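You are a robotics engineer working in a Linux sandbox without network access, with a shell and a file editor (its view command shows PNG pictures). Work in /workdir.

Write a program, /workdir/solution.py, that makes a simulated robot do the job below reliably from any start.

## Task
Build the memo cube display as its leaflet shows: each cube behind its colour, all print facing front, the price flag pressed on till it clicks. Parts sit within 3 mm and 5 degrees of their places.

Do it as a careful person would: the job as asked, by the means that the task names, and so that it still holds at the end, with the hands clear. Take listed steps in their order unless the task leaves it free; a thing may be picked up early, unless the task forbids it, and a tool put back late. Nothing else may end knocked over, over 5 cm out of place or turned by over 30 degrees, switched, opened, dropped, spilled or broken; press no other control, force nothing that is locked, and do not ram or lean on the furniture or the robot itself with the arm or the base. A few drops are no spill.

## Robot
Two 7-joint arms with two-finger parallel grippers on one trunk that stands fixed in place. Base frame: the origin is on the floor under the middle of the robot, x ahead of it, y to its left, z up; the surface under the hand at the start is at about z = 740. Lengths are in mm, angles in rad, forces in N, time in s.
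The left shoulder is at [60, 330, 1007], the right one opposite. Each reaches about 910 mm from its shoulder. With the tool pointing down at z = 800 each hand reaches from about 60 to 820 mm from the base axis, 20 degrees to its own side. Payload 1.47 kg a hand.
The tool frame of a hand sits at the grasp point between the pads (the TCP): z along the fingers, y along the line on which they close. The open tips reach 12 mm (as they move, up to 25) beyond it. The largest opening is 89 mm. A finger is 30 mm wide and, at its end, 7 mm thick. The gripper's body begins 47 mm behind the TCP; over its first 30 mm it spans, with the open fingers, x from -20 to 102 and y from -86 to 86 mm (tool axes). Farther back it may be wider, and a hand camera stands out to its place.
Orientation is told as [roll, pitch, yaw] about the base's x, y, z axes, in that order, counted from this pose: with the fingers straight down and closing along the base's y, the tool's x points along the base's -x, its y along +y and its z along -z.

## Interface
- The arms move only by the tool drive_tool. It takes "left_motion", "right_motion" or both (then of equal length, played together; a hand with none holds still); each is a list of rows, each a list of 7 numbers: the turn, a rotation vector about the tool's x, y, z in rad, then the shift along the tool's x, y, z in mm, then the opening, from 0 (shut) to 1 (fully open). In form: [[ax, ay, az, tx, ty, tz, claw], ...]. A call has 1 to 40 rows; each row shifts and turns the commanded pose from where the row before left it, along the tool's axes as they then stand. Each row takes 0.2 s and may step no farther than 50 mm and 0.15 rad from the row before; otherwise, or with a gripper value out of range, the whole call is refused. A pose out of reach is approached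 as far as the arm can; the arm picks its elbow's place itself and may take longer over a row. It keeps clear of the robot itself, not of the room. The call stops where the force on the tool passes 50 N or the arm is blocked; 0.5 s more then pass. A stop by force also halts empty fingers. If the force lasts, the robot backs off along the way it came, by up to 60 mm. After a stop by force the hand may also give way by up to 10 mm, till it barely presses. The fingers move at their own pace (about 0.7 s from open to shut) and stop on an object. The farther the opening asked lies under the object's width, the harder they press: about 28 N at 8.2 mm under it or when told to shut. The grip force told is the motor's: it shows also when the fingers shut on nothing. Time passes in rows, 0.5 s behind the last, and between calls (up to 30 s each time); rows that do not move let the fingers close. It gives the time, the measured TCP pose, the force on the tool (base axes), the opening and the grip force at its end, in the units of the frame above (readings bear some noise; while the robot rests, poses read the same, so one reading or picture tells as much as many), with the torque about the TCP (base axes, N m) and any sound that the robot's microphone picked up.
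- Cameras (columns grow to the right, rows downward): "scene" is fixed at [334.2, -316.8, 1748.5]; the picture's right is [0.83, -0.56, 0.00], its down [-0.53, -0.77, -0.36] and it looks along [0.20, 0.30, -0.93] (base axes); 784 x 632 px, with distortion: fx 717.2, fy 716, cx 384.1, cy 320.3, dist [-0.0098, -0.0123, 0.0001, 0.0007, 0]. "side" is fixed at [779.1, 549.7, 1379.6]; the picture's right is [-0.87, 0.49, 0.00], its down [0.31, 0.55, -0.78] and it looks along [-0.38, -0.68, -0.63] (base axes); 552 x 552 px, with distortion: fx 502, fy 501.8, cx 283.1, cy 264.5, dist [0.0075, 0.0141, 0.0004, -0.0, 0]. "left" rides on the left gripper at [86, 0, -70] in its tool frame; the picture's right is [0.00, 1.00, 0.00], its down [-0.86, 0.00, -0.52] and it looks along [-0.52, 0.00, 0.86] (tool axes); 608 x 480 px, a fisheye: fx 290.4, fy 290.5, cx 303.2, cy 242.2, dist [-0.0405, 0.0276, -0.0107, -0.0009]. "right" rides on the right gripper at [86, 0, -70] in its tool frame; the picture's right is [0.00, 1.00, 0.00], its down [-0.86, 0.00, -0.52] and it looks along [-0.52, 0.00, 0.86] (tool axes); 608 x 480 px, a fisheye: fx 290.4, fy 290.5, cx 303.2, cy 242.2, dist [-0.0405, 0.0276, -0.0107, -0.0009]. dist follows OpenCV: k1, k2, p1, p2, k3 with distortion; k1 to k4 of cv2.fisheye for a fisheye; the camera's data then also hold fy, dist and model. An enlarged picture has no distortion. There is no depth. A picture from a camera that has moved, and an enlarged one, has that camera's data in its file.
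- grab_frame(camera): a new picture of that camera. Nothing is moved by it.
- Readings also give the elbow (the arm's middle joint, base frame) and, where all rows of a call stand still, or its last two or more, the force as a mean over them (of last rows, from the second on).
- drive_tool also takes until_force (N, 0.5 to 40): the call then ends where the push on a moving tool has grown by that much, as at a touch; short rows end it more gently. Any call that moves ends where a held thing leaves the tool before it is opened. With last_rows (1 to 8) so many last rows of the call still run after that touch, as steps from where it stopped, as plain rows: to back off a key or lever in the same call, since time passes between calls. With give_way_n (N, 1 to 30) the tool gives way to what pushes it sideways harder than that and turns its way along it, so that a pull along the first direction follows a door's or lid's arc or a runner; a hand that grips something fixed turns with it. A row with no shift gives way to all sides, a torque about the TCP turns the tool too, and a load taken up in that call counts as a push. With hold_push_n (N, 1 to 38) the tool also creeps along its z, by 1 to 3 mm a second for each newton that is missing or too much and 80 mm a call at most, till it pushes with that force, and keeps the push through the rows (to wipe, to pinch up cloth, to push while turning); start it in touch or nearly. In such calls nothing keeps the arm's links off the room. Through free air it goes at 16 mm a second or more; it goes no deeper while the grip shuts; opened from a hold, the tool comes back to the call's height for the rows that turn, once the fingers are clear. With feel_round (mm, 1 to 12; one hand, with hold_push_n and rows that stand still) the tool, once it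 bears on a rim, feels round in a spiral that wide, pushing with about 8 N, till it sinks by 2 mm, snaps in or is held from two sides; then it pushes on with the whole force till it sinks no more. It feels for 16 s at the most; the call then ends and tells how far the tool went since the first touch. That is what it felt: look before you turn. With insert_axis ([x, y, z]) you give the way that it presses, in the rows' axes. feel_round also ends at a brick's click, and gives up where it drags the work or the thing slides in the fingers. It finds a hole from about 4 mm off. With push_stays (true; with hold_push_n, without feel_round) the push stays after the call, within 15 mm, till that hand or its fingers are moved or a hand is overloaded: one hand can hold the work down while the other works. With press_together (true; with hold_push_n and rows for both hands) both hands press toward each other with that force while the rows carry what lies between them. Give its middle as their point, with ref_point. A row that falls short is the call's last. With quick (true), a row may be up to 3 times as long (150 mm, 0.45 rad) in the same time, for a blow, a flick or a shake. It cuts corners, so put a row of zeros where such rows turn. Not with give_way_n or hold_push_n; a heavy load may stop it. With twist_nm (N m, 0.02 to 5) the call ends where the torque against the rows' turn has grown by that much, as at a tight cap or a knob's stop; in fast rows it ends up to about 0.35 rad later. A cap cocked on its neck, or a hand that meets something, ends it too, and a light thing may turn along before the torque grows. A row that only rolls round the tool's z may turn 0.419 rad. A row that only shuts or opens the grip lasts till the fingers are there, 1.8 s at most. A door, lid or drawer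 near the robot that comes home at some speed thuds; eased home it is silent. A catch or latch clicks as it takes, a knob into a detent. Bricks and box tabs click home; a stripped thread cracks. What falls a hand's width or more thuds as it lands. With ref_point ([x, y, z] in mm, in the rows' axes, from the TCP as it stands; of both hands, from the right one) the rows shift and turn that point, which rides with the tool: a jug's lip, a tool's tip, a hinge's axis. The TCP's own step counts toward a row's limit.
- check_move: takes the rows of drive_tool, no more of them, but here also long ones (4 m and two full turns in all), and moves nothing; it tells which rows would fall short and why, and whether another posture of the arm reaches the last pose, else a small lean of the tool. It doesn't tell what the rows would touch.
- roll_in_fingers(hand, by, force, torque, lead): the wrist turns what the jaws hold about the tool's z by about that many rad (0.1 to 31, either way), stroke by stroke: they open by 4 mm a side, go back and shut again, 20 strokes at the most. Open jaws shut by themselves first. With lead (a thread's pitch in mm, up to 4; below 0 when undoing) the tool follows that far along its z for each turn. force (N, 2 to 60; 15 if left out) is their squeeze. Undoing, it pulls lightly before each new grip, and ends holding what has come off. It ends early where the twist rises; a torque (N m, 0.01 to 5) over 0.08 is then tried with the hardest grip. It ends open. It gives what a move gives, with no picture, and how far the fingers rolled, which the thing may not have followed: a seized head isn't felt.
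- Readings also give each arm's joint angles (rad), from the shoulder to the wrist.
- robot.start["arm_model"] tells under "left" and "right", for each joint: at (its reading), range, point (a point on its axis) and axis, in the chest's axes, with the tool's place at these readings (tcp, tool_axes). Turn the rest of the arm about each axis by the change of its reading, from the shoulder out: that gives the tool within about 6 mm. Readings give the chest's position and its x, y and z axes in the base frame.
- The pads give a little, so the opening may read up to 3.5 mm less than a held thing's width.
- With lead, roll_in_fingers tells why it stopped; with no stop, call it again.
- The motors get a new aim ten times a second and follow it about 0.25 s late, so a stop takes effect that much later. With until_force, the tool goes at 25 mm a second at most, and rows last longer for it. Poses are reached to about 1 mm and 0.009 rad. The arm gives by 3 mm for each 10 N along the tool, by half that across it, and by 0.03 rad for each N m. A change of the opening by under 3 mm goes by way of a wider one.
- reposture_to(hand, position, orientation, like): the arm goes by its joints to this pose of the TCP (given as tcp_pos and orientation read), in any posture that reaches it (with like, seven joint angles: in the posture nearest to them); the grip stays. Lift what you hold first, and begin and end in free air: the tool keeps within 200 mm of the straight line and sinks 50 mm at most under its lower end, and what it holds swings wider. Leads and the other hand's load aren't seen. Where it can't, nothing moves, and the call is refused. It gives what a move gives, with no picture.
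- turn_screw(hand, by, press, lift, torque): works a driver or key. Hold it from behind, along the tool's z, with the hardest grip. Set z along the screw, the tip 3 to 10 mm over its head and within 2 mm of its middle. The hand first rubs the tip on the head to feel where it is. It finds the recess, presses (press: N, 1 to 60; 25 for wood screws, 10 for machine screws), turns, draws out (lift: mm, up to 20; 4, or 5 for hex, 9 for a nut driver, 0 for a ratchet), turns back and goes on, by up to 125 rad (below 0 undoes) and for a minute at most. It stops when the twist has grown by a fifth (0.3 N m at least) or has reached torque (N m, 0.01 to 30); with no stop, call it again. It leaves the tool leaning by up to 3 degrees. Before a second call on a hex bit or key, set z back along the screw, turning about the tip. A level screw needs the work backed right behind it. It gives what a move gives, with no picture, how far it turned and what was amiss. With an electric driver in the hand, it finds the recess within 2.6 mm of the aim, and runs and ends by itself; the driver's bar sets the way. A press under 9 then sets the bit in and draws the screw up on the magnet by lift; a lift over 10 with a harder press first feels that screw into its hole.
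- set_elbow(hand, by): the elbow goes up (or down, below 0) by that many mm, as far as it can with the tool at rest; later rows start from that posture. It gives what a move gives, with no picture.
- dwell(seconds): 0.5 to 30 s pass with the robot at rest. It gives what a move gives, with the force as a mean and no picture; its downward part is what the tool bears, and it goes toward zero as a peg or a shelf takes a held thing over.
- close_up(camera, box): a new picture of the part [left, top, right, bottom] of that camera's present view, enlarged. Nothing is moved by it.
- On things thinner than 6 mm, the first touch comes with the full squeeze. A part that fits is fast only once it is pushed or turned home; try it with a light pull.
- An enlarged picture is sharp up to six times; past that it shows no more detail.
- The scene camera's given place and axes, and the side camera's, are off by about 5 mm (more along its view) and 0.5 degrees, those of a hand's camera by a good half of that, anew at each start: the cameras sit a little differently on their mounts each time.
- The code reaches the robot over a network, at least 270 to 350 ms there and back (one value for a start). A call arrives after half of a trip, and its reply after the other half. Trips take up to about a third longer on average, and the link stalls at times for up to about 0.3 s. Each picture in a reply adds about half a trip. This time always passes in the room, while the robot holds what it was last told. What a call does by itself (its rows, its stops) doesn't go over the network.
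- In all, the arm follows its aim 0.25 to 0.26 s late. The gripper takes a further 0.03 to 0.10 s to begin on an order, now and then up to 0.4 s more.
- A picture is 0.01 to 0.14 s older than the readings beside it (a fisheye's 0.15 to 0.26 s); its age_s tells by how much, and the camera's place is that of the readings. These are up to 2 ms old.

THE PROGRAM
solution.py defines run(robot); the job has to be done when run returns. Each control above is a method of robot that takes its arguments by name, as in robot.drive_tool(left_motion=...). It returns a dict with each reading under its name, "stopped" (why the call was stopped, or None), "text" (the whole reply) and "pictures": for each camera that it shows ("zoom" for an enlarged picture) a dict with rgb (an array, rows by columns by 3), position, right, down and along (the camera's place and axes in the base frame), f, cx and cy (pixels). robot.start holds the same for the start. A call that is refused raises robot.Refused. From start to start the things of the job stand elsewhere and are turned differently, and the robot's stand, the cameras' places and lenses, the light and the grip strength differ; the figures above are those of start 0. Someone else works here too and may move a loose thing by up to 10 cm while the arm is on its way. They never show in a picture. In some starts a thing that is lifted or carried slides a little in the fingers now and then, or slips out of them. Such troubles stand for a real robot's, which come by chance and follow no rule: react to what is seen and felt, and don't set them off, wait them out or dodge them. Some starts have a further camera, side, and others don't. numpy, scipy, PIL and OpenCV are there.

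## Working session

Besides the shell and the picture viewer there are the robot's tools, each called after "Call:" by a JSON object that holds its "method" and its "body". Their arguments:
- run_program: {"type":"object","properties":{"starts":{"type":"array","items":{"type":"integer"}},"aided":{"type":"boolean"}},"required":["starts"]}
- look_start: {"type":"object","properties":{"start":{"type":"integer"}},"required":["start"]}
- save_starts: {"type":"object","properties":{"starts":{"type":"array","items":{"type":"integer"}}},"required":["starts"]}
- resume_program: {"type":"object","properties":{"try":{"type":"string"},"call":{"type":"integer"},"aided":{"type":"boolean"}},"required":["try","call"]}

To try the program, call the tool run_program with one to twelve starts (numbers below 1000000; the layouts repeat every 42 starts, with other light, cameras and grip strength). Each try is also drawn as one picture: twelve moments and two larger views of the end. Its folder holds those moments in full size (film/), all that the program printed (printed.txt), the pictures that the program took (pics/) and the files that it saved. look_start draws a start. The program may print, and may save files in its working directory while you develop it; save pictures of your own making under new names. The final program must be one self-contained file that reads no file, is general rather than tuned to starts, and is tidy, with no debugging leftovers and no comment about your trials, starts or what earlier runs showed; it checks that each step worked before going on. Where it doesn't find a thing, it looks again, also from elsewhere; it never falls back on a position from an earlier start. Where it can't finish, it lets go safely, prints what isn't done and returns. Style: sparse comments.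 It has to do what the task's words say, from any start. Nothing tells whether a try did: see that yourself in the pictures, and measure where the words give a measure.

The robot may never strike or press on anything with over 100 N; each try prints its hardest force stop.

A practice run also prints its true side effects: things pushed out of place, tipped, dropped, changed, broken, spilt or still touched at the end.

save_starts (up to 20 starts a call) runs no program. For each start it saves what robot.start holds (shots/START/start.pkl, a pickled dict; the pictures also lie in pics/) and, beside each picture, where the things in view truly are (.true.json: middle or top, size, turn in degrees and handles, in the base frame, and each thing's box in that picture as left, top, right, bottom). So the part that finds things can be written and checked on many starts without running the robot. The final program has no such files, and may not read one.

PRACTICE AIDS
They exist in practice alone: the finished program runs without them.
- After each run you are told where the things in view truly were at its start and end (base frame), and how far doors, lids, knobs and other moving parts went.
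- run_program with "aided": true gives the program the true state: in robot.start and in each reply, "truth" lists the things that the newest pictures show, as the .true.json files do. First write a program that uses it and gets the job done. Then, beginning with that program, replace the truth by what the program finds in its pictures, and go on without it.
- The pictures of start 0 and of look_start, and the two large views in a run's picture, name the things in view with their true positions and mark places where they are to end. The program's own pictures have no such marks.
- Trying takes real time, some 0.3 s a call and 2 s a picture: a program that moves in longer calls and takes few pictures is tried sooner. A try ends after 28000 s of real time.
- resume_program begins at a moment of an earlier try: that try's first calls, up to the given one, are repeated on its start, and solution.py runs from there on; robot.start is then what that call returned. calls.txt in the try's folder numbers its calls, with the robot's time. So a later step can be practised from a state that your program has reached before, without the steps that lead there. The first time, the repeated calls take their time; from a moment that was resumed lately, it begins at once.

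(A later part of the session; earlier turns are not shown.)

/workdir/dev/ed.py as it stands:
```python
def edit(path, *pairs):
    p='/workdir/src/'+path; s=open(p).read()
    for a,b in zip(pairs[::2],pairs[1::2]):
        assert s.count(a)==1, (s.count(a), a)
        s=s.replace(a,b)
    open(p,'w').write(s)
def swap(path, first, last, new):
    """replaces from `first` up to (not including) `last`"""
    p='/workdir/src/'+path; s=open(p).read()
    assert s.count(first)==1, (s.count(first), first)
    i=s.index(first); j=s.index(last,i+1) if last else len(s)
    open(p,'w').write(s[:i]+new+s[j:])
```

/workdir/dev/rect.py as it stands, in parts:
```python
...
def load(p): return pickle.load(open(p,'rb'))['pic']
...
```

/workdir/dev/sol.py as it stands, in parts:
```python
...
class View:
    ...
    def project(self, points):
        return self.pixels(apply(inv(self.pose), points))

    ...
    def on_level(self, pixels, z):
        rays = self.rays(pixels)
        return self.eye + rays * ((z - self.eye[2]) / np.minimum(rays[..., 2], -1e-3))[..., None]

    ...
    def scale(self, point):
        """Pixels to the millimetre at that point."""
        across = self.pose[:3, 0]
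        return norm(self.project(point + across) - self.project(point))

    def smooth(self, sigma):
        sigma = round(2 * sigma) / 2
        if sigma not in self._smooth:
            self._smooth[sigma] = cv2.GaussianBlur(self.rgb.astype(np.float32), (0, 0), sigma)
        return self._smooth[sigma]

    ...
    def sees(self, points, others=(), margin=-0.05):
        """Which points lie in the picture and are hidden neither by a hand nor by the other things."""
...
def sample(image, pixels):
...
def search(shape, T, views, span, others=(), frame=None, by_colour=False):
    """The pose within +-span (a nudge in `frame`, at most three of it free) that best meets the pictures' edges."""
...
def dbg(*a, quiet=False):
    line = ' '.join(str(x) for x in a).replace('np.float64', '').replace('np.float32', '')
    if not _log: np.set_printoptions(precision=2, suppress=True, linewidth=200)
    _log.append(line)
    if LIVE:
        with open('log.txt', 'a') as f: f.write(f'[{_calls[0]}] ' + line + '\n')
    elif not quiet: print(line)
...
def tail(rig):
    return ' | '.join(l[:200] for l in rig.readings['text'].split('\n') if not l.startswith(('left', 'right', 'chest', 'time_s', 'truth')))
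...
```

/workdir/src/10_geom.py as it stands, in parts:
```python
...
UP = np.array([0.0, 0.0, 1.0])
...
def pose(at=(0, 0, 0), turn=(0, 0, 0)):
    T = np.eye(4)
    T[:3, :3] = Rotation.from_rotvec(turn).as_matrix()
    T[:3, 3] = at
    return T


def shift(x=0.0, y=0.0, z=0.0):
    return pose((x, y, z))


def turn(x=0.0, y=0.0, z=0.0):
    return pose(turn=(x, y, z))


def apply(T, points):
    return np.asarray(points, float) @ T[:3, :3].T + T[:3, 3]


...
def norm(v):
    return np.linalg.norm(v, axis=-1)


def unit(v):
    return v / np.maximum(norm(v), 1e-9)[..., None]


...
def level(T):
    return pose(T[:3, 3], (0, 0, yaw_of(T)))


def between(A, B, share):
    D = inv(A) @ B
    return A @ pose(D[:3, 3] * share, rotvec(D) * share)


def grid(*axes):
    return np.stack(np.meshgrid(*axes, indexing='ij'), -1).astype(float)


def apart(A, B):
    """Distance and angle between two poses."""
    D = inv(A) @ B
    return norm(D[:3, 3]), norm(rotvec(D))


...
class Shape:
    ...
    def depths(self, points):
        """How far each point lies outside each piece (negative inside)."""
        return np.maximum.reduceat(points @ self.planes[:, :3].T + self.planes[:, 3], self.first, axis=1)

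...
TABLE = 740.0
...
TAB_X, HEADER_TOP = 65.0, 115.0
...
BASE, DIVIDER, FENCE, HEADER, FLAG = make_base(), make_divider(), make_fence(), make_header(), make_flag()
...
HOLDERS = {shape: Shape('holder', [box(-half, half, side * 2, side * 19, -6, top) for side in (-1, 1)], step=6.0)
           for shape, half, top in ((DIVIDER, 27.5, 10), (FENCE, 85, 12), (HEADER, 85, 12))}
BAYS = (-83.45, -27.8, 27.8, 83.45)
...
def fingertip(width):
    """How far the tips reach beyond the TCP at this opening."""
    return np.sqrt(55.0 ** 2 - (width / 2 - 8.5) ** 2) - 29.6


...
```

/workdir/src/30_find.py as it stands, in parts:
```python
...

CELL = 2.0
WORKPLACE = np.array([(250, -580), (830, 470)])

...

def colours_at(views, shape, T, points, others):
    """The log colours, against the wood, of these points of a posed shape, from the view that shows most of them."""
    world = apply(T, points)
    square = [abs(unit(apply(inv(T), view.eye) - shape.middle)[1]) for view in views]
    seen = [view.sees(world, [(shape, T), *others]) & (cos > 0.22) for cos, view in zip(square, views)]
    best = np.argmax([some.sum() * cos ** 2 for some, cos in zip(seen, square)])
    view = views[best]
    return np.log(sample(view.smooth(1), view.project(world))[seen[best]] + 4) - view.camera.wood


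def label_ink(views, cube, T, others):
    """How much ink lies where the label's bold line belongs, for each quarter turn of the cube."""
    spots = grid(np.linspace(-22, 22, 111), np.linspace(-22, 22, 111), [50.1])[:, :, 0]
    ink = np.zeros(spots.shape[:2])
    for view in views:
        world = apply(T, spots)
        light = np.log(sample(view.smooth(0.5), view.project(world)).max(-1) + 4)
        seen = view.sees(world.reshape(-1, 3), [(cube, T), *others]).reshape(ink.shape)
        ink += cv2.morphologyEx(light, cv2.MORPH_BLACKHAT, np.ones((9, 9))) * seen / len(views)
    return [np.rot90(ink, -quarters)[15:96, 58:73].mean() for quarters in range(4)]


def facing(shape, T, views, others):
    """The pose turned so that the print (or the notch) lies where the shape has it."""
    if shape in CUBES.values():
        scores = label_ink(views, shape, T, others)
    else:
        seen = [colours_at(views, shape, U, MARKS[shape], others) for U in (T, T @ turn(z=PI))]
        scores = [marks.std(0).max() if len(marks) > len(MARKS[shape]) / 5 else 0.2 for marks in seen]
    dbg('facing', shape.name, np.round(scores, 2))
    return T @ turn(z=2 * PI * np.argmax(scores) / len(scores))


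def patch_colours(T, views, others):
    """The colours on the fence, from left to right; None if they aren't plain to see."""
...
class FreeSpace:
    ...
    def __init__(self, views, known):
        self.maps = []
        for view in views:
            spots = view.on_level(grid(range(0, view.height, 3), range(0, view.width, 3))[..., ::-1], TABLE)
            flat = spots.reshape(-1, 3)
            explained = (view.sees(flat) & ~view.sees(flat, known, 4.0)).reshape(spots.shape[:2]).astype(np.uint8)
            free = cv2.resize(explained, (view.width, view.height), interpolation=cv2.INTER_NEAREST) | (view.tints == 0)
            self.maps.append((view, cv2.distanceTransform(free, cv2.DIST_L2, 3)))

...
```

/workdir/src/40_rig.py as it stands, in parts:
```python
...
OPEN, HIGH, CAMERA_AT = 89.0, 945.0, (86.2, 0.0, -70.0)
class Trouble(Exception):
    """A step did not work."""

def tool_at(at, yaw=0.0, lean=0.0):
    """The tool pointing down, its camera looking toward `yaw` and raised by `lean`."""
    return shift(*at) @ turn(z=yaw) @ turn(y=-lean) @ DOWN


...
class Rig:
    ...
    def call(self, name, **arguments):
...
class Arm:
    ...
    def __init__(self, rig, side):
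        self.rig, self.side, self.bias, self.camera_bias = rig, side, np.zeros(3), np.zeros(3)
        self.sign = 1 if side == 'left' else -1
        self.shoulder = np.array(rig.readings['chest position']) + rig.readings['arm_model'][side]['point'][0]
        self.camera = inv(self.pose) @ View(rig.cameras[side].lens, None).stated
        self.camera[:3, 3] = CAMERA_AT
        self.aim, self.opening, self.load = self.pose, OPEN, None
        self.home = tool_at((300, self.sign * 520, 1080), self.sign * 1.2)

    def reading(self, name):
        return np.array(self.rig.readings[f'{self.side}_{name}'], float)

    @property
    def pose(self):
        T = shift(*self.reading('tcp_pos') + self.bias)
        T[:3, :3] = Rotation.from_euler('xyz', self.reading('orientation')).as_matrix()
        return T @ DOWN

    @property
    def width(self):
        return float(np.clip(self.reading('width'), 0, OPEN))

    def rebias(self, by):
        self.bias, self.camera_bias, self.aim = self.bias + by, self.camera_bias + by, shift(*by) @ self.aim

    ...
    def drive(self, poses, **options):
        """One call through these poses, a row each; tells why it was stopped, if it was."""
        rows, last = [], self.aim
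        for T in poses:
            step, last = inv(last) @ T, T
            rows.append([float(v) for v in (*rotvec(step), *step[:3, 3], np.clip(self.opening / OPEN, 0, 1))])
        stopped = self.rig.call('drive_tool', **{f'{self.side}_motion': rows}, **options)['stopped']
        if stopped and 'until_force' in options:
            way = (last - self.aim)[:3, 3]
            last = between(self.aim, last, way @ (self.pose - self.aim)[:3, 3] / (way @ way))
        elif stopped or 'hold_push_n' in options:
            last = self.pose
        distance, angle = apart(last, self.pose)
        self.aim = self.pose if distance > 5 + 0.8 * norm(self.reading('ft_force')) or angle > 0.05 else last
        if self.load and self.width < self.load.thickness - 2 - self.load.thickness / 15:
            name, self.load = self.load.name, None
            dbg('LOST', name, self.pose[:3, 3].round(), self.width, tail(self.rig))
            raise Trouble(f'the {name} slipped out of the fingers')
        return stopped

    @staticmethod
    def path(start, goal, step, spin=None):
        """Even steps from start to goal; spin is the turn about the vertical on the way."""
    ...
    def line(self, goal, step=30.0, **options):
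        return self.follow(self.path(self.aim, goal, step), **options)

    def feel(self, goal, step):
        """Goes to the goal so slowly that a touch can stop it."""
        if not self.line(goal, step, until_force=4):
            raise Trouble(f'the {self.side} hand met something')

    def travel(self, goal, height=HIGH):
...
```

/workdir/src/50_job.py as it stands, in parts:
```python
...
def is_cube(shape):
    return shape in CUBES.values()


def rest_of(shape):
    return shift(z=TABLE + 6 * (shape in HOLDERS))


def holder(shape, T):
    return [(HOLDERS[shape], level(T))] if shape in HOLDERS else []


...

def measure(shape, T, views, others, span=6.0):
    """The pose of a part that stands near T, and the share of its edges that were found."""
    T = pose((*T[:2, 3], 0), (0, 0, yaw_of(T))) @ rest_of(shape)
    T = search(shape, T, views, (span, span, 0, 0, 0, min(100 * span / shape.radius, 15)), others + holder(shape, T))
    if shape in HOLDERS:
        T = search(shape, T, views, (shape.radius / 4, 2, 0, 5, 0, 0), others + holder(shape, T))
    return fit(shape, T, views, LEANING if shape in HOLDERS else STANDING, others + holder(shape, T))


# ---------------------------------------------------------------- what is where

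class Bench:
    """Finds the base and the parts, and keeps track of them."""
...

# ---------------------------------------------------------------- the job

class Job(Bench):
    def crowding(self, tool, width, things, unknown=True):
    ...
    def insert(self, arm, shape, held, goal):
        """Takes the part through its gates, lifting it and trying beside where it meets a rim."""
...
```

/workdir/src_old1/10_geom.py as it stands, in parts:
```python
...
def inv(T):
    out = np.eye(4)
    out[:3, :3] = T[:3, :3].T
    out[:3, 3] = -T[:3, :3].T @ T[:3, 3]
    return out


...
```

```bash
cd /workdir && python3 - <<'E'
import pickle,json,glob
d=pickle.load(open('shots/0/start.pkl','rb'))
for k in ('range','at','axis','point'): print(k,d['arm_model']['right'][k])
t=json.load(open('shots/0/pics/'+[f.split('/')[-1] for f in glob.glob('shots/0/pics/*scene*.true.json')][0]))
for x in t['things']:
    if x['name'] in('divider','price flag','divider holder','board holder','header board'): print(x)
E
grep -h "facing .* cube" runs/020*/log.txt | awk '{$1="";print}' | tr '\n' ';' | cut -c1-2500; echo; grep -B4 "met something" runs/020_start21/log.txt | cut -c1-200;  grep -h -E "home|at [lr] \[ *300" runs/020_start21/log.txt | head -4
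```

```text
range [[-3.05433, 3.05433], [-2.02458, 2.05949], [-3.05433, 3.05433], [-0.05236, 3.15905], [-3.05433, 3.05433], [-1.65806, 3.10669], [-3.05433, 3.05433]]
at [1.40691, -0.72518, -0.98227, 2.22879, -0.59376, 1.40377, -2.46563]
axis [[0.0, 0.0, 1.0], [-0.9866, 0.1631, 0.0], [-0.1082, -0.6543, 0.7484], [-0.4462, 0.7047, 0.5516], [0.7691, 0.6171, -0.1663], [-0.6258, 0.78, 0.0], [0.0, -0.0001, -1.0]]
point [[60.0, -330.0, 0.0], [60.0, -330.0, 0.0], [28.3, -521.7, 219.3], [74.9, -507.3, 238.6], [373.8, -323.1, 245.0], [373.8, -323.1, 245.0], [433.1, -275.5, 148.0]]
{'name': 'divider', 'centre': [621.0, -138.0, 762.0], 'size': [3.0, 70.0, 33.0], 'yaw': -77.0, 'tilt': 0, 'foot_top_z': [746.0, 779.0], 'box': [464, 345, 499, 386]}
{'name': 'divider', 'centre': [630.0, -177.0, 762.0], 'size': [3.0, 70.0, 33.0], 'yaw': -77.0, 'tilt': 0, 'foot_top_z': [746.0, 779.0], 'box': [489, 363, 521, 398]}
{'name': 'divider', 'centre': [639.0, -216.0, 762.0], 'size': [3.0, 70.0, 33.0], 'yaw': -77.0, 'tilt': 0, 'foot_top_z': [746.0, 779.0], 'box': [515, 381, 543, 415]}
{'name': 'header board', 'centre': [565.0, -435.0, 808.0], 'size': [200.0, 3.0, 125.0], 'yaw': 159.0, 'tilt': 2, 'foot_top_z': [746.0, 871.0], 'box': [576, 544, 686, 575]}
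{'name': 'price flag', 'centre': [637.0, -303.0, 772.0], 'size': [48.0, 18.0, 64.0], 'yaw': -69.0, 'tilt': 0, 'foot_top_z': [740.0, 804.0], 'box': [547, 441, 583, 469]}
{'name': 'board holder', 'centre': [572.0, -415.0, 749.0], 'size': [170.0, 85.0, 18.0], 'yaw': 159.0, 'tilt': 0, 'foot_top_z': [740.0, 758.0], 'box': [527, 506, 651, 590]}
{'name': 'divider holder', 'centre': [630.0, -177.0, 748.0], 'size': [125.0, 55.0, 16.0], 'yaw': -77.0, 'tilt': 0, 'foot_top_z': [740.0, 756.0], 'box': [455, 344, 548, 427]}
 facing yellow cube [0.07 0.29 0.07 0.08]; facing blue cube [0.11 0.09 0.45 0.1 ]; facing green cube [0.1 0.1 0.09 0.41]; facing pink cube [0.09 0.43 0.1 0.1 ]; facing yellow cube [0.11 0.09 0.43 0.1 ]; facing yellow cube [0.44 0.11 0.09 0.1 ]; facing blue cube [0.1 0.09 0.44 0.1 ]; facing green cube [0.1 0.09 0.43 0.1 ]; facing pink cube [0.1 0.09 0.42 0.1 ]; facing yellow cube [0.11 0.12 0.1 0.49]; facing blue cube [0.11 0.1 0.46 0.11]; facing green cube [0.11 0.1 0.47 0.11]; facing pink cube [0.1 0.11 0.09 0.45]; facing yellow cube [0.14 0.11 0.53 0.12]; facing yellow cube [0.13 0.11 0.5 0.12]; facing blue cube [0.13 0.12 0.53 0.13]; facing green cube [0.12 0.11 0.48 0.12]; facing pink cube [0.11 0.1 0.43 0.11]; facing yellow cube [0.09 0.08 0.41 0.09]; facing blue cube [0.1 0.09 0.4 0.1 ]; facing green cube [0.09 0.09 0.4 0.1 ]; facing pink cube [0.09 0.09 0.08 0.39]; facing yellow cube [0.12 0.1 0.48 0.11]; facing blue cube [0.1 0.11 0.09 0.44]; facing green cube [0.1 0.44 0.11 0.1 ]; facing pink cube [0.1 0.09 0.42 0.1 ]; facing yellow cube [0.08 0.35 0.09 0.08]; facing blue cube [0.08 0.34 0.09 0.08]; facing green cube [0.09 0.09 0.09 0.39]; facing pink cube [0.08 0.08 0.38 0.09]; facing yellow cube [0.1 0.44 0.11 0.1 ]; facing blue cube [0.11 0.09 0.42 0.1 ];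 facing green cube [0.1 0.1 0.09 0.44]; facing pink cube [0.1 0.09 0.43 0.1 ]; facing yellow cube [0.11 0.11 0.1 0.46]; facing blue cube [0.07 0.06 0.27 0.06]; facing green cube [0.1 0.1 0.46 0.11]; facing pink cube [0.11 0.11 0.09 0.47]; facing yellow cube [0.1 0.4 0.11 0.09]; facing blue cube [0.1 0.11 0.09 0.43]; facing blue cube [0.11 0.09 0.47 0.11]; facing blue cube [0.31 0.08 0.08 0.07]; facing green cube [0.47 0.11 0.1 0.1 ]; facing pink cube [0.09 0.1 0.45 0.11]; facing yellow cube [0.09 0.38 0.1 0.08]; facing blue cube [0.09 0.44 0.1 0.1 ]; facing green cube [0.09 0.09 0.41 0.1 ]; facing pink cube [0.09 0.46 0.11 0.1 ]; facing yellow cube [0.39 0.1 0.09 0.08]; facing blue cube [0.09 0.08 0.36 0.09]; facing blue cube [0.08 0.37 0.09 0.08]; facing green cube [0.08 0.08 0.34 0.08]; facing pink cube [0.08 0.08 0.07 0.35];

[369]   at r [ 542. -237.  870.] -1.58 [ 0.01  0.2   0.2   2.1  -0.05  0.86 -1.5 ]
[370] check 0.99 [ 0.76  0.46 -0.25] [0.56 0.05 0.59]
[372]   settle [ 1.49 -1.    0.28] [ 2.   0.3 -0.7]
[373]   settle [ 0.09 -0.1   0.28] [ 2.   0.3 -0.7]
[374] TROUBLE the right hand met something
[1]   at l [ 300.  520. 1080.] -2.59 [ 0.115 -0.716 -0.527  2.227 -0.337  1.559 -2.238]
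[3]   at r [ 300. -520. 1080.] -2.6 [-0.12 -0.65 -0.39  2.24 -0.23  1.51 -2.36]
[17]   at r [ 300. -520. 1080.] -2.61 [ 0.38 -0.84 -0.66  2.21 -0.48  1.64 -2.07]
[29]   at l [ 300.  520. 1080.] -2.6 [ 0.41 -0.86 -0.67  2.21 -0.49  1.66 -2.05]
```

```bash
cd /workdir && rm -rf src_old4 && cp -r src src_old4 && python3 - <<'E'
import re,glob,numpy as np,collections
D=collections.defaultdict(list)
for f in sorted(glob.glob('runs/020_start*/log.txt')+glob.glob('runs/019_start*/log.txt')):
    part=None
    for l in open(f):
        m=re.search(r'==== (.*) \d+',l)
        if m: part=m.group(1).split()[-1]
        m=re.search(r'placed (\S+) \[(.*?)\] \[(.*?)\] (.*)',l)
        if m: D[part].append([float(m.group(1)),*map(float,m.group(2).split()),*map(float,m.group(3).split())])
        m=re.search(r'press (\S+)',l)
        if m: D['press'].append([float(m.group(1))])
        m=re.search(r'inspect (.*?) (\d\S+) ',l)
        if m: D['i '+part].append([float(m.group(2))])
        m=re.search(r'check (\d\S+) ',l)
        if m: D['c '+part].append([float(m.group(1))])
np.set_printoptions(precision=2,suppress=True,linewidth=200)
for k,v in D.items():
    v=np.array(v); print(k,len(v),'lowest',np.sort(v[:,0])[:5],'max',v[:,0].max(), np.sort(np.abs(v[:,1:]),0)[-2:].tolist())
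E
```

```text
i divider 73 lowest [0.06 0.74 0.78 0.78 0.78] max 0.98 [[], []]
c divider 144 lowest [0.81 0.88 0.89 0.9  0.9 ] max 1.0 [[], []]
divider 71 lowest [0.73 0.74 0.74 0.74 0.75] max 0.93 [[0.87, 0.74, 2.09, 1.17, 0.3, 0.47], [0.94, 0.78, 2.1, 1.23, 0.33, 0.58]]
i fence 23 lowest [0.83 0.85 0.87 0.88 0.88] max 0.93 [[], []]
c fence 46 lowest [0.58 0.67 0.67 0.69 0.69] max 1.0 [[], []]
press 23 lowest [-2.3 -2.3 -1.7 -1.2 -1.2] max 19.2 [[], []]
fence 23 lowest [0.34 0.64 0.67 0.68 0.69] max 0.92 [[0.53, 0.9, 0.61, 2.0, 0.22, 0.14], [0.65, 1.0, 7.65, 2.0, 2.96, 0.18]]
i cube 103 lowest [0.57 0.59 0.6  0.62 0.63] max 0.97 [[], []]
c cube 206 lowest [0.09 0.1  0.15 0.19 0.71] max 1.0 [[], []]
cube 88 lowest [0.75 0.75 0.79 0.8  0.81] max 1.0 [[1.36, 1.11, 1.4, 0.95, 2.1, 0.46], [1.53, 1.15, 1.57, 0.97, 2.4, 0.53]]
i header 24 lowest [0.87 0.87 0.88 0.88 0.88] max 0.99 [[], []]
c header 48 lowest [0.62 0.74 0.76 0.78 0.78] max 1.0 [[], []]
header 20 lowest [0.66 0.67 0.68 0.68 0.71] max 0.93 [[0.53, 0.62, 1.14, 1.9, 0.16, 0.09], [0.67, 0.84, 1.29, 1.9, 0.2, 0.1]]
i flag 21 lowest [0.76 0.77 0.78 0.79 0.79] max 0.97 [[], []]
c flag 41 lowest [0.67 0.69 0.7  0.76 0.78] max 1.0 [[], []]
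flag 20 lowest [0.5  0.53 0.68 0.69 0.7 ] max 0.87 [[0.86, 0.76, 1.77, 1.11, 1.28, 0.68], [0.95, 1.12, 2.37, 1.74, 1.36, 0.81]]
```

```bash
cd /workdir && python3 - <<'E'
s=open('src/50_job.py').read()
i=s.index('\n\n# ---------------------------------------------------------------- what is where')
j=s.index('\n\n# ---------------------------------------------------------------- the job')
open('src/50_ways.py','w').write(s[:i]); open('src/60_bench.py','w').write(s[i:j]); open('src/70_job.py','w').write(s[j:])
import os; os.remove('src/50_job.py')
E
cd dev && python3 - <<'E'
from ed import *
# ---- geometry
edit('10_geom.py','''def between(A, B, share):''','''def about(point, motion):
    return shift(*point) @ motion @ shift(*-np.asarray(point))


def between(A, B, share):''')

# ---- finding
swap('30_find.py','def colours_at(','def colours_at(XX' if False else '    """The log colours, against the wood','''def table_under(view):
    """The spot of the table behind every third pixel."""
    return view.on_level(grid(range(0, view.height, 3), range(0, view.width, 3))[..., ::-1], TABLE)


def unexplained(view, colours, known):
    """The pixels of these colours that belong to no known thing."""
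    spots, mask = table_under(view), 0
    flat = spots.reshape(-1, 3)
    near = ((flat[:, :2] > WORKPLACE[0]) & (flat[:, :2] < WORKPLACE[1] + 40)).all(1)
    for colour in colours:
        free = near & view.sees(flat, [thing for thing in known if colour in thing[0].colours], 2.0)
        mask = mask + view.mask([colour]) * cv2.resize(np.float32(free.reshape(spots.shape[:2])), (view.width, view.height))
    return mask


def tumbled(views, shape, spot, known):
    """Poses near the spot, turned any way, in which the shape's outline holds its colours in all views; best first."""
    rng, centre, some = np.random.default_rng(0), shape.skin.mean(0), slice(None, None, len(shape.points) // 70)
    points, a, b = shape.points[some] - centre, shape.normal_a[some], shape.normal_b[some]
    masks = [unexplained(view, shape.colours, known) for view in views]

    def rate(at, turns, blur):
        R, scores = turns.as_matrix(), []
        for view, mask in zip(views, masks):
            image = cv2.GaussianBlur(mask, (0, 0), 0.7 * blur * view.scale(spot))
            sight = np.einsum('nji,nj->ni', R, view.eye - at)[:, None] - points
            rim = (sight * a).sum(-1) * (sight * b).sum(-1) < 0
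            inner, outer = (sample(image, view.project(at[:, None] + (points + d * (a + b)) @ R.transpose(0, 2, 1)))
                            for d in (-blur, blur))
            scores.append(((1.3 * inner - outer) * rim).sum(1) / np.maximum(rim.sum(1), 1))
        sunk = TABLE - 2 - at[:, 2] - (R[:, 2] @ points.T).min(1)
        return np.mean(scores, axis=0) - sunk.clip(0) / 30

    cells = grid(*[np.arange(-190, 191, 5)] * 2, np.arange(2, 100, 5)).reshape(-1, 3) + (*spot[:2], TABLE)
    weights = np.prod([0.02 + sample(cv2.blur(mask, (7, 7)), view.project(cells)) for view, mask in zip(views, masks)], 0)
    at = cells[rng.choice(len(cells), 12000, p=weights / weights.sum(dtype=float))]
    turns = Rotation.random(len(at), 0).as_matrix()
    flat = Rotation.from_euler('xz', np.column_stack([rng.integers(0, 4, 6000) * PI / 2, rng.uniform(-PI, PI, 6000)]))
    turns = Rotation.from_matrix(np.vstack([turns[:6000], flat.as_matrix()]))
    for kept, stride in zip(np.geomspace(400, 40, 16).astype(int), np.geomspace(8, 1, 16)):
        blur, count = max(2.0, 0.7 * stride), len(at)
        best = np.argsort(-rate(at, turns, blur))[:kept].repeat(14)
        moved = np.arange(len(best))[:, None] % 14 > 0
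        at = at[best] + moved * rng.normal(0, 0.7 * stride, (len(best), 3))
        turns = turns[best] * Rotation.from_rotvec(moved * rng.normal(0, stride, (len(best), 3)) / np.sqrt(
            (points ** 2).sum(1).mean() - (points ** 2).mean(0)) * 0.7)
        best = rate(at, turns, blur).reshape(-1, 14).argmax(1) + 14 * np.arange(len(best) // 14)
        at, turns = at[best], turns[best]
    scores = rate(at, turns, 2.0)
    found = [(scores[i], pose(at[i], turns[i].as_rotvec()) @ shift(*-centre)) for i in np.argsort(-scores)]
    return [(score, T) for i, (score, T) in enumerate(found)
            if all(shape.depths(apply(inv(U) @ T, shape.corners)).min(1).mean() > 5 for _, U in found[:i])]


def colours_at(views, shape, T, points, others):
''')
swap('30_find.py','def label_ink(','def facing(','''def label_ink(views, cube, T, others):
    """How much ink lies where the label's bold line belongs, for each quarter turn of the cube; nothing if unseen."""
    world = apply(T, grid(np.linspace(-22, 22, 111), np.linspace(-22, 22, 111), [50.1])[:, :, 0])
    ink, weight = 0, 1e-6
    for view in views:
        light = np.log(sample(view.smooth(0.5), view.project(world)).max(-1) + 4)
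        seen = view.sees(world.reshape(-1, 3), [(cube, T), *others]).reshape(light.shape)
        seen = seen * max(0, unit(view.eye - world[55, 55]) @ T[:3, 2] - 0.2)
        ink, weight = ink + cv2.morphologyEx(light, cv2.MORPH_BLACKHAT, np.ones((9, 9))) * seen, weight + seen
    return np.array([np.rot90(ink / weight, -quarters)[15:96, 58:73].mean() for quarters in range(4)])


def label_side(cube, T, views, others):
    """The cube's pose with z through its label or, if none shows, through the side that shows least."""
    faces = [T @ about(cube.middle, turn(*PI / 2 * np.array(axis)))
             for axis in ((0, 0, 0), (1, 0, 0), (2, 0, 0), (3, 0, 0), (0, 1, 0), (0, 3, 0))]
    inks = [label_ink(views, cube, U, others).max() for U in faces]
    dbg('label', np.round(inks, 2), np.round([U[2, 2] for U in faces], 2))
    if max(inks) > INK:
        return faces[np.argmax(inks)]
    return faces[np.argmin([ink + (abs(U[2, 2]) > 0.7) for ink, U in zip(inks, faces)])]


''')
edit('30_find.py','CELL = 2.0\n','CELL, INK = 2.0, 0.18\n',
'''            spots = view.on_level(grid(range(0, view.height, 3), range(0, view.width, 3))[..., ::-1], TABLE)
''','''            spots = table_under(view)
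''', "max(2.0, 0.7 * stride), len(at)","max(2.0, 0.7 * stride)","blur, count =","blur =")

# ---- rig
edit('40_rig.py','''def tool_at(''','''class Astray(Trouble):
    """A part has ended up somewhere near a spot."""

    def __init__(self, text, spot):
        super().__init__(text)
        self.spot = spot


def tool_at(''',
"        self.aim, self.opening, self.load = self.pose, OPEN, None\n",
"        self.aim, self.opening, self.load, self.held, self.span = self.pose, OPEN, None, None, 0.0\n",
'''    def rebias(self, by):''','''    @property
    def carried(self):
        return self.pose @ self.held

    def rebias(self, by):''',
'''        rows, last = [], self.aim
        for T in poses:''','''        rows, start, last = [], self.aim, self.aim
        for T in poses:''',
'''        if self.load and self.width < self.load.thickness - 2 - self.load.thickness / 15:
            name, self.load = self.load.name, None
            dbg('LOST', name, self.pose[:3, 3].round(), self.width, tail(self.rig))
            raise Trouble(f'the {name} slipped out of the fingers')
        return stopped
''','''        self.check_hold(start)
        return stopped

    def check_hold(self, start):
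        if self.load and self.width < self.span - 2 - self.span / 15:
            name, self.load, back = self.load.name, None, (start - self.pose)[:3, 3]
            dbg('LOST', name, self.pose[:3, 3].round(), self.width, tail(self.rig))
            raise Astray(f'the {name} slipped out of the fingers', self.pose[:3, 3] + unit(back) * min(norm(back), 60))

    def reposture(self, goal, like):
        """Goes to the goal by the joints, in the posture nearest to `like`."""
        start, angles = self.aim, Rotation.from_matrix((goal @ DOWN)[:3, :3]).as_euler('xyz')
        self.rig.call('reposture_to', hand=self.side, position=(goal[:3, 3] - self.bias).tolist(),
                      orientation=angles.tolist(), like=like.tolist())
        self.aim = self.pose
        dbg('reposture', self.side, apart(goal, self.pose), self.reading('joint angles'), self.reading('elbow'), tail(self.rig))
        self.check_hold(start)
''',
'''        if not self.line(goal, step, until_force=4):
            raise Trouble(f'the {self.side} hand met something')
''','''        touched = not self.line(goal, step, until_force=4)
        if touched and apart(goal, self.pose)[0] > leeway:
            raise Trouble(f'the {self.side} hand met something')
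        return touched
''','''    def feel(self, goal, step):
        """Goes to the goal so slowly that a touch can stop it."""''','''    def feel(self, goal, step, leeway=3.0):
        """Goes to the goal so slowly that a touch can stop it; tells whether one did, within the leeway."""''')

# ---- ways
swap('50_ways.py','def holder(','def measure(','''def stands(shape, T):
    return T[2, 2] > 0.99 and abs(T[2, 3] - rest_of(shape)[2, 3]) < 4


def holder(shape, T):
    return [(HOLDERS[shape], level(T))] if shape in HOLDERS and stands(shape, T) else []


def resting(shape, T, spot):
    """The pose in which a part lies on the table at the spot, with the side up that is uppermost in T."""
    top = max([*T[:3, :3].T, *-T[:3, :3].T], key=lambda axis: axis[2])
    T = turn(*unit(np.cross(top, UP)) * np.arccos(min(top[2], 1))) @ T
    return shift(*(spot - apply(T, shape.middle))[:2], TABLE - apply(T, shape.corners)[:, 2].min()) @ T


# A way to hold a part: the tool's pose in the part's frame, the width between the pads and the side that the hand comes from.
Grip = collections.namedtuple('Grip', 'cost hold width side')


def top_grips(shape):
    def grip(cost, x, z, yaw, lean=0.0):
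        return Grip(cost, tool_at((x, 0, z), yaw, lean) @ shift(z=-fingertip(shape.thickness)), shape.thickness, UP)

    if is_cube(shape):
        return [grip(20 * abs(lean) + (z - 28) / 4, 0, z + 12 * abs(lean), yaw, lean)
                for yaw in (0, PI / 2, PI, -PI / 2) for lean in (0, -0.15, 0.15, -0.3, 0.3) for z in (28, 34, 39)]
    if shape is FENCE:
        ends = [grip(5 - 2 * end + 10 * lean + abs(x - 99) / 4, end * x * np.cos(yaw), 13, yaw, -end * lean)
                for yaw in (0, PI) for end in (1, -1) for x in (99, 104, 109) for lean in (0.1, 0.2, 0.3, 0.4, 0.5)]
        return ends + [grip(0, x, 14, yaw) for x in BAYS[1:3] for yaw in (0, PI)]
    depth, aside = {DIVIDER: (14, 12), HEADER: (84, -30), FLAG: (20, 0)}[shape]
    return [grip(20 * abs(lean) + 10 * bool(x), x, depth + 16 * abs(lean), yaw, lean)
            for x in {0, aside} for yaw in (0, PI) for lean in (0, -0.15, 0.15, -0.3, 0.3, -0.45, 0.45)]


def side_grips(shape):
    """The grips for a part that lies on its side; a plate is taken by its edges."""
    def grip(cost, x, z, width, depth, yaw, roll=0.0):
        hold = tool_at((x, 0, z), yaw, PI / 2) @ turn(z=roll) @ shift(z=depth - fingertip(width))
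        return Grip(cost, hold, width, -hold[:3, 2])

    faces, ends = (PI / 2, -PI / 2), (0, PI)
    if is_cube(shape):
        return [grip(-depth / 4, 0, 21, shape.thickness, depth, yaw) for yaw in faces + ends for depth in (0, -10)]
    if shape is FLAG:
        return [grip(0, 0, -1, 32, 6, yaw) for yaw in faces] + [grip(0, 0, -1, 18, 0, yaw) for yaw in ends]
    if shape is HEADER:
        return [grip(0, TAB_X, HEADER_TOP + 17.5, 20, 1.5, yaw) for yaw in faces]
    if shape is FENCE:
        return [grip(abs(x) / 10, x, 12, 24, 1.5, yaw, roll) for x in (*BAYS, -110, 110) for yaw in faces for roll in faces]
    return ([grip(0, 0, 12, 70, 1.5, yaw) for yaw in faces]
            + [grip(5, -24, 16.5, 33, 1.5, yaw, np.sign(yaw) * PI / 2) for yaw in faces])


''')
edit('50_ways.py','(shape.radius / 4, 2, 0, 5, 0, 0)','(shape.radius / 4, 2, 0, 8, 0, 0)')
E
python3 - <<'E'
import sys; sys.path.insert(0,'/workdir/dev')
exec(open('/workdir/src/10_geom.py').read()); 
DOWN = np.diag([-1.0, 1.0, -1.0, 1.0])
def tool_at(at, yaw=0.0, lean=0.0): return shift(*at) @ turn(z=yaw) @ turn(y=-lean) @ DOWN
for yaw in (PI/2,-PI/2):
    print(yaw,(tool_at((0,0,0),yaw,PI/2))[:3,:3].round(2).T.tolist(), 'x after roll',(tool_at((0,0,0),yaw,PI/2)@turn(z=np.sign(yaw)*PI/2))[:3,0].round(2))
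E
```

```text
1.5707963267948966 [[-0.0, -0.0, -1.0], [-1.0, 0.0, 0.0], [0.0, 1.0, -0.0]] x after roll [-1.  0. -0.]
-1.5707963267948966 [[-0.0, 0.0, -1.0], [1.0, 0.0, 0.0], [0.0, -1.0, -0.0]] x after roll [-1. -0. -0.]
```

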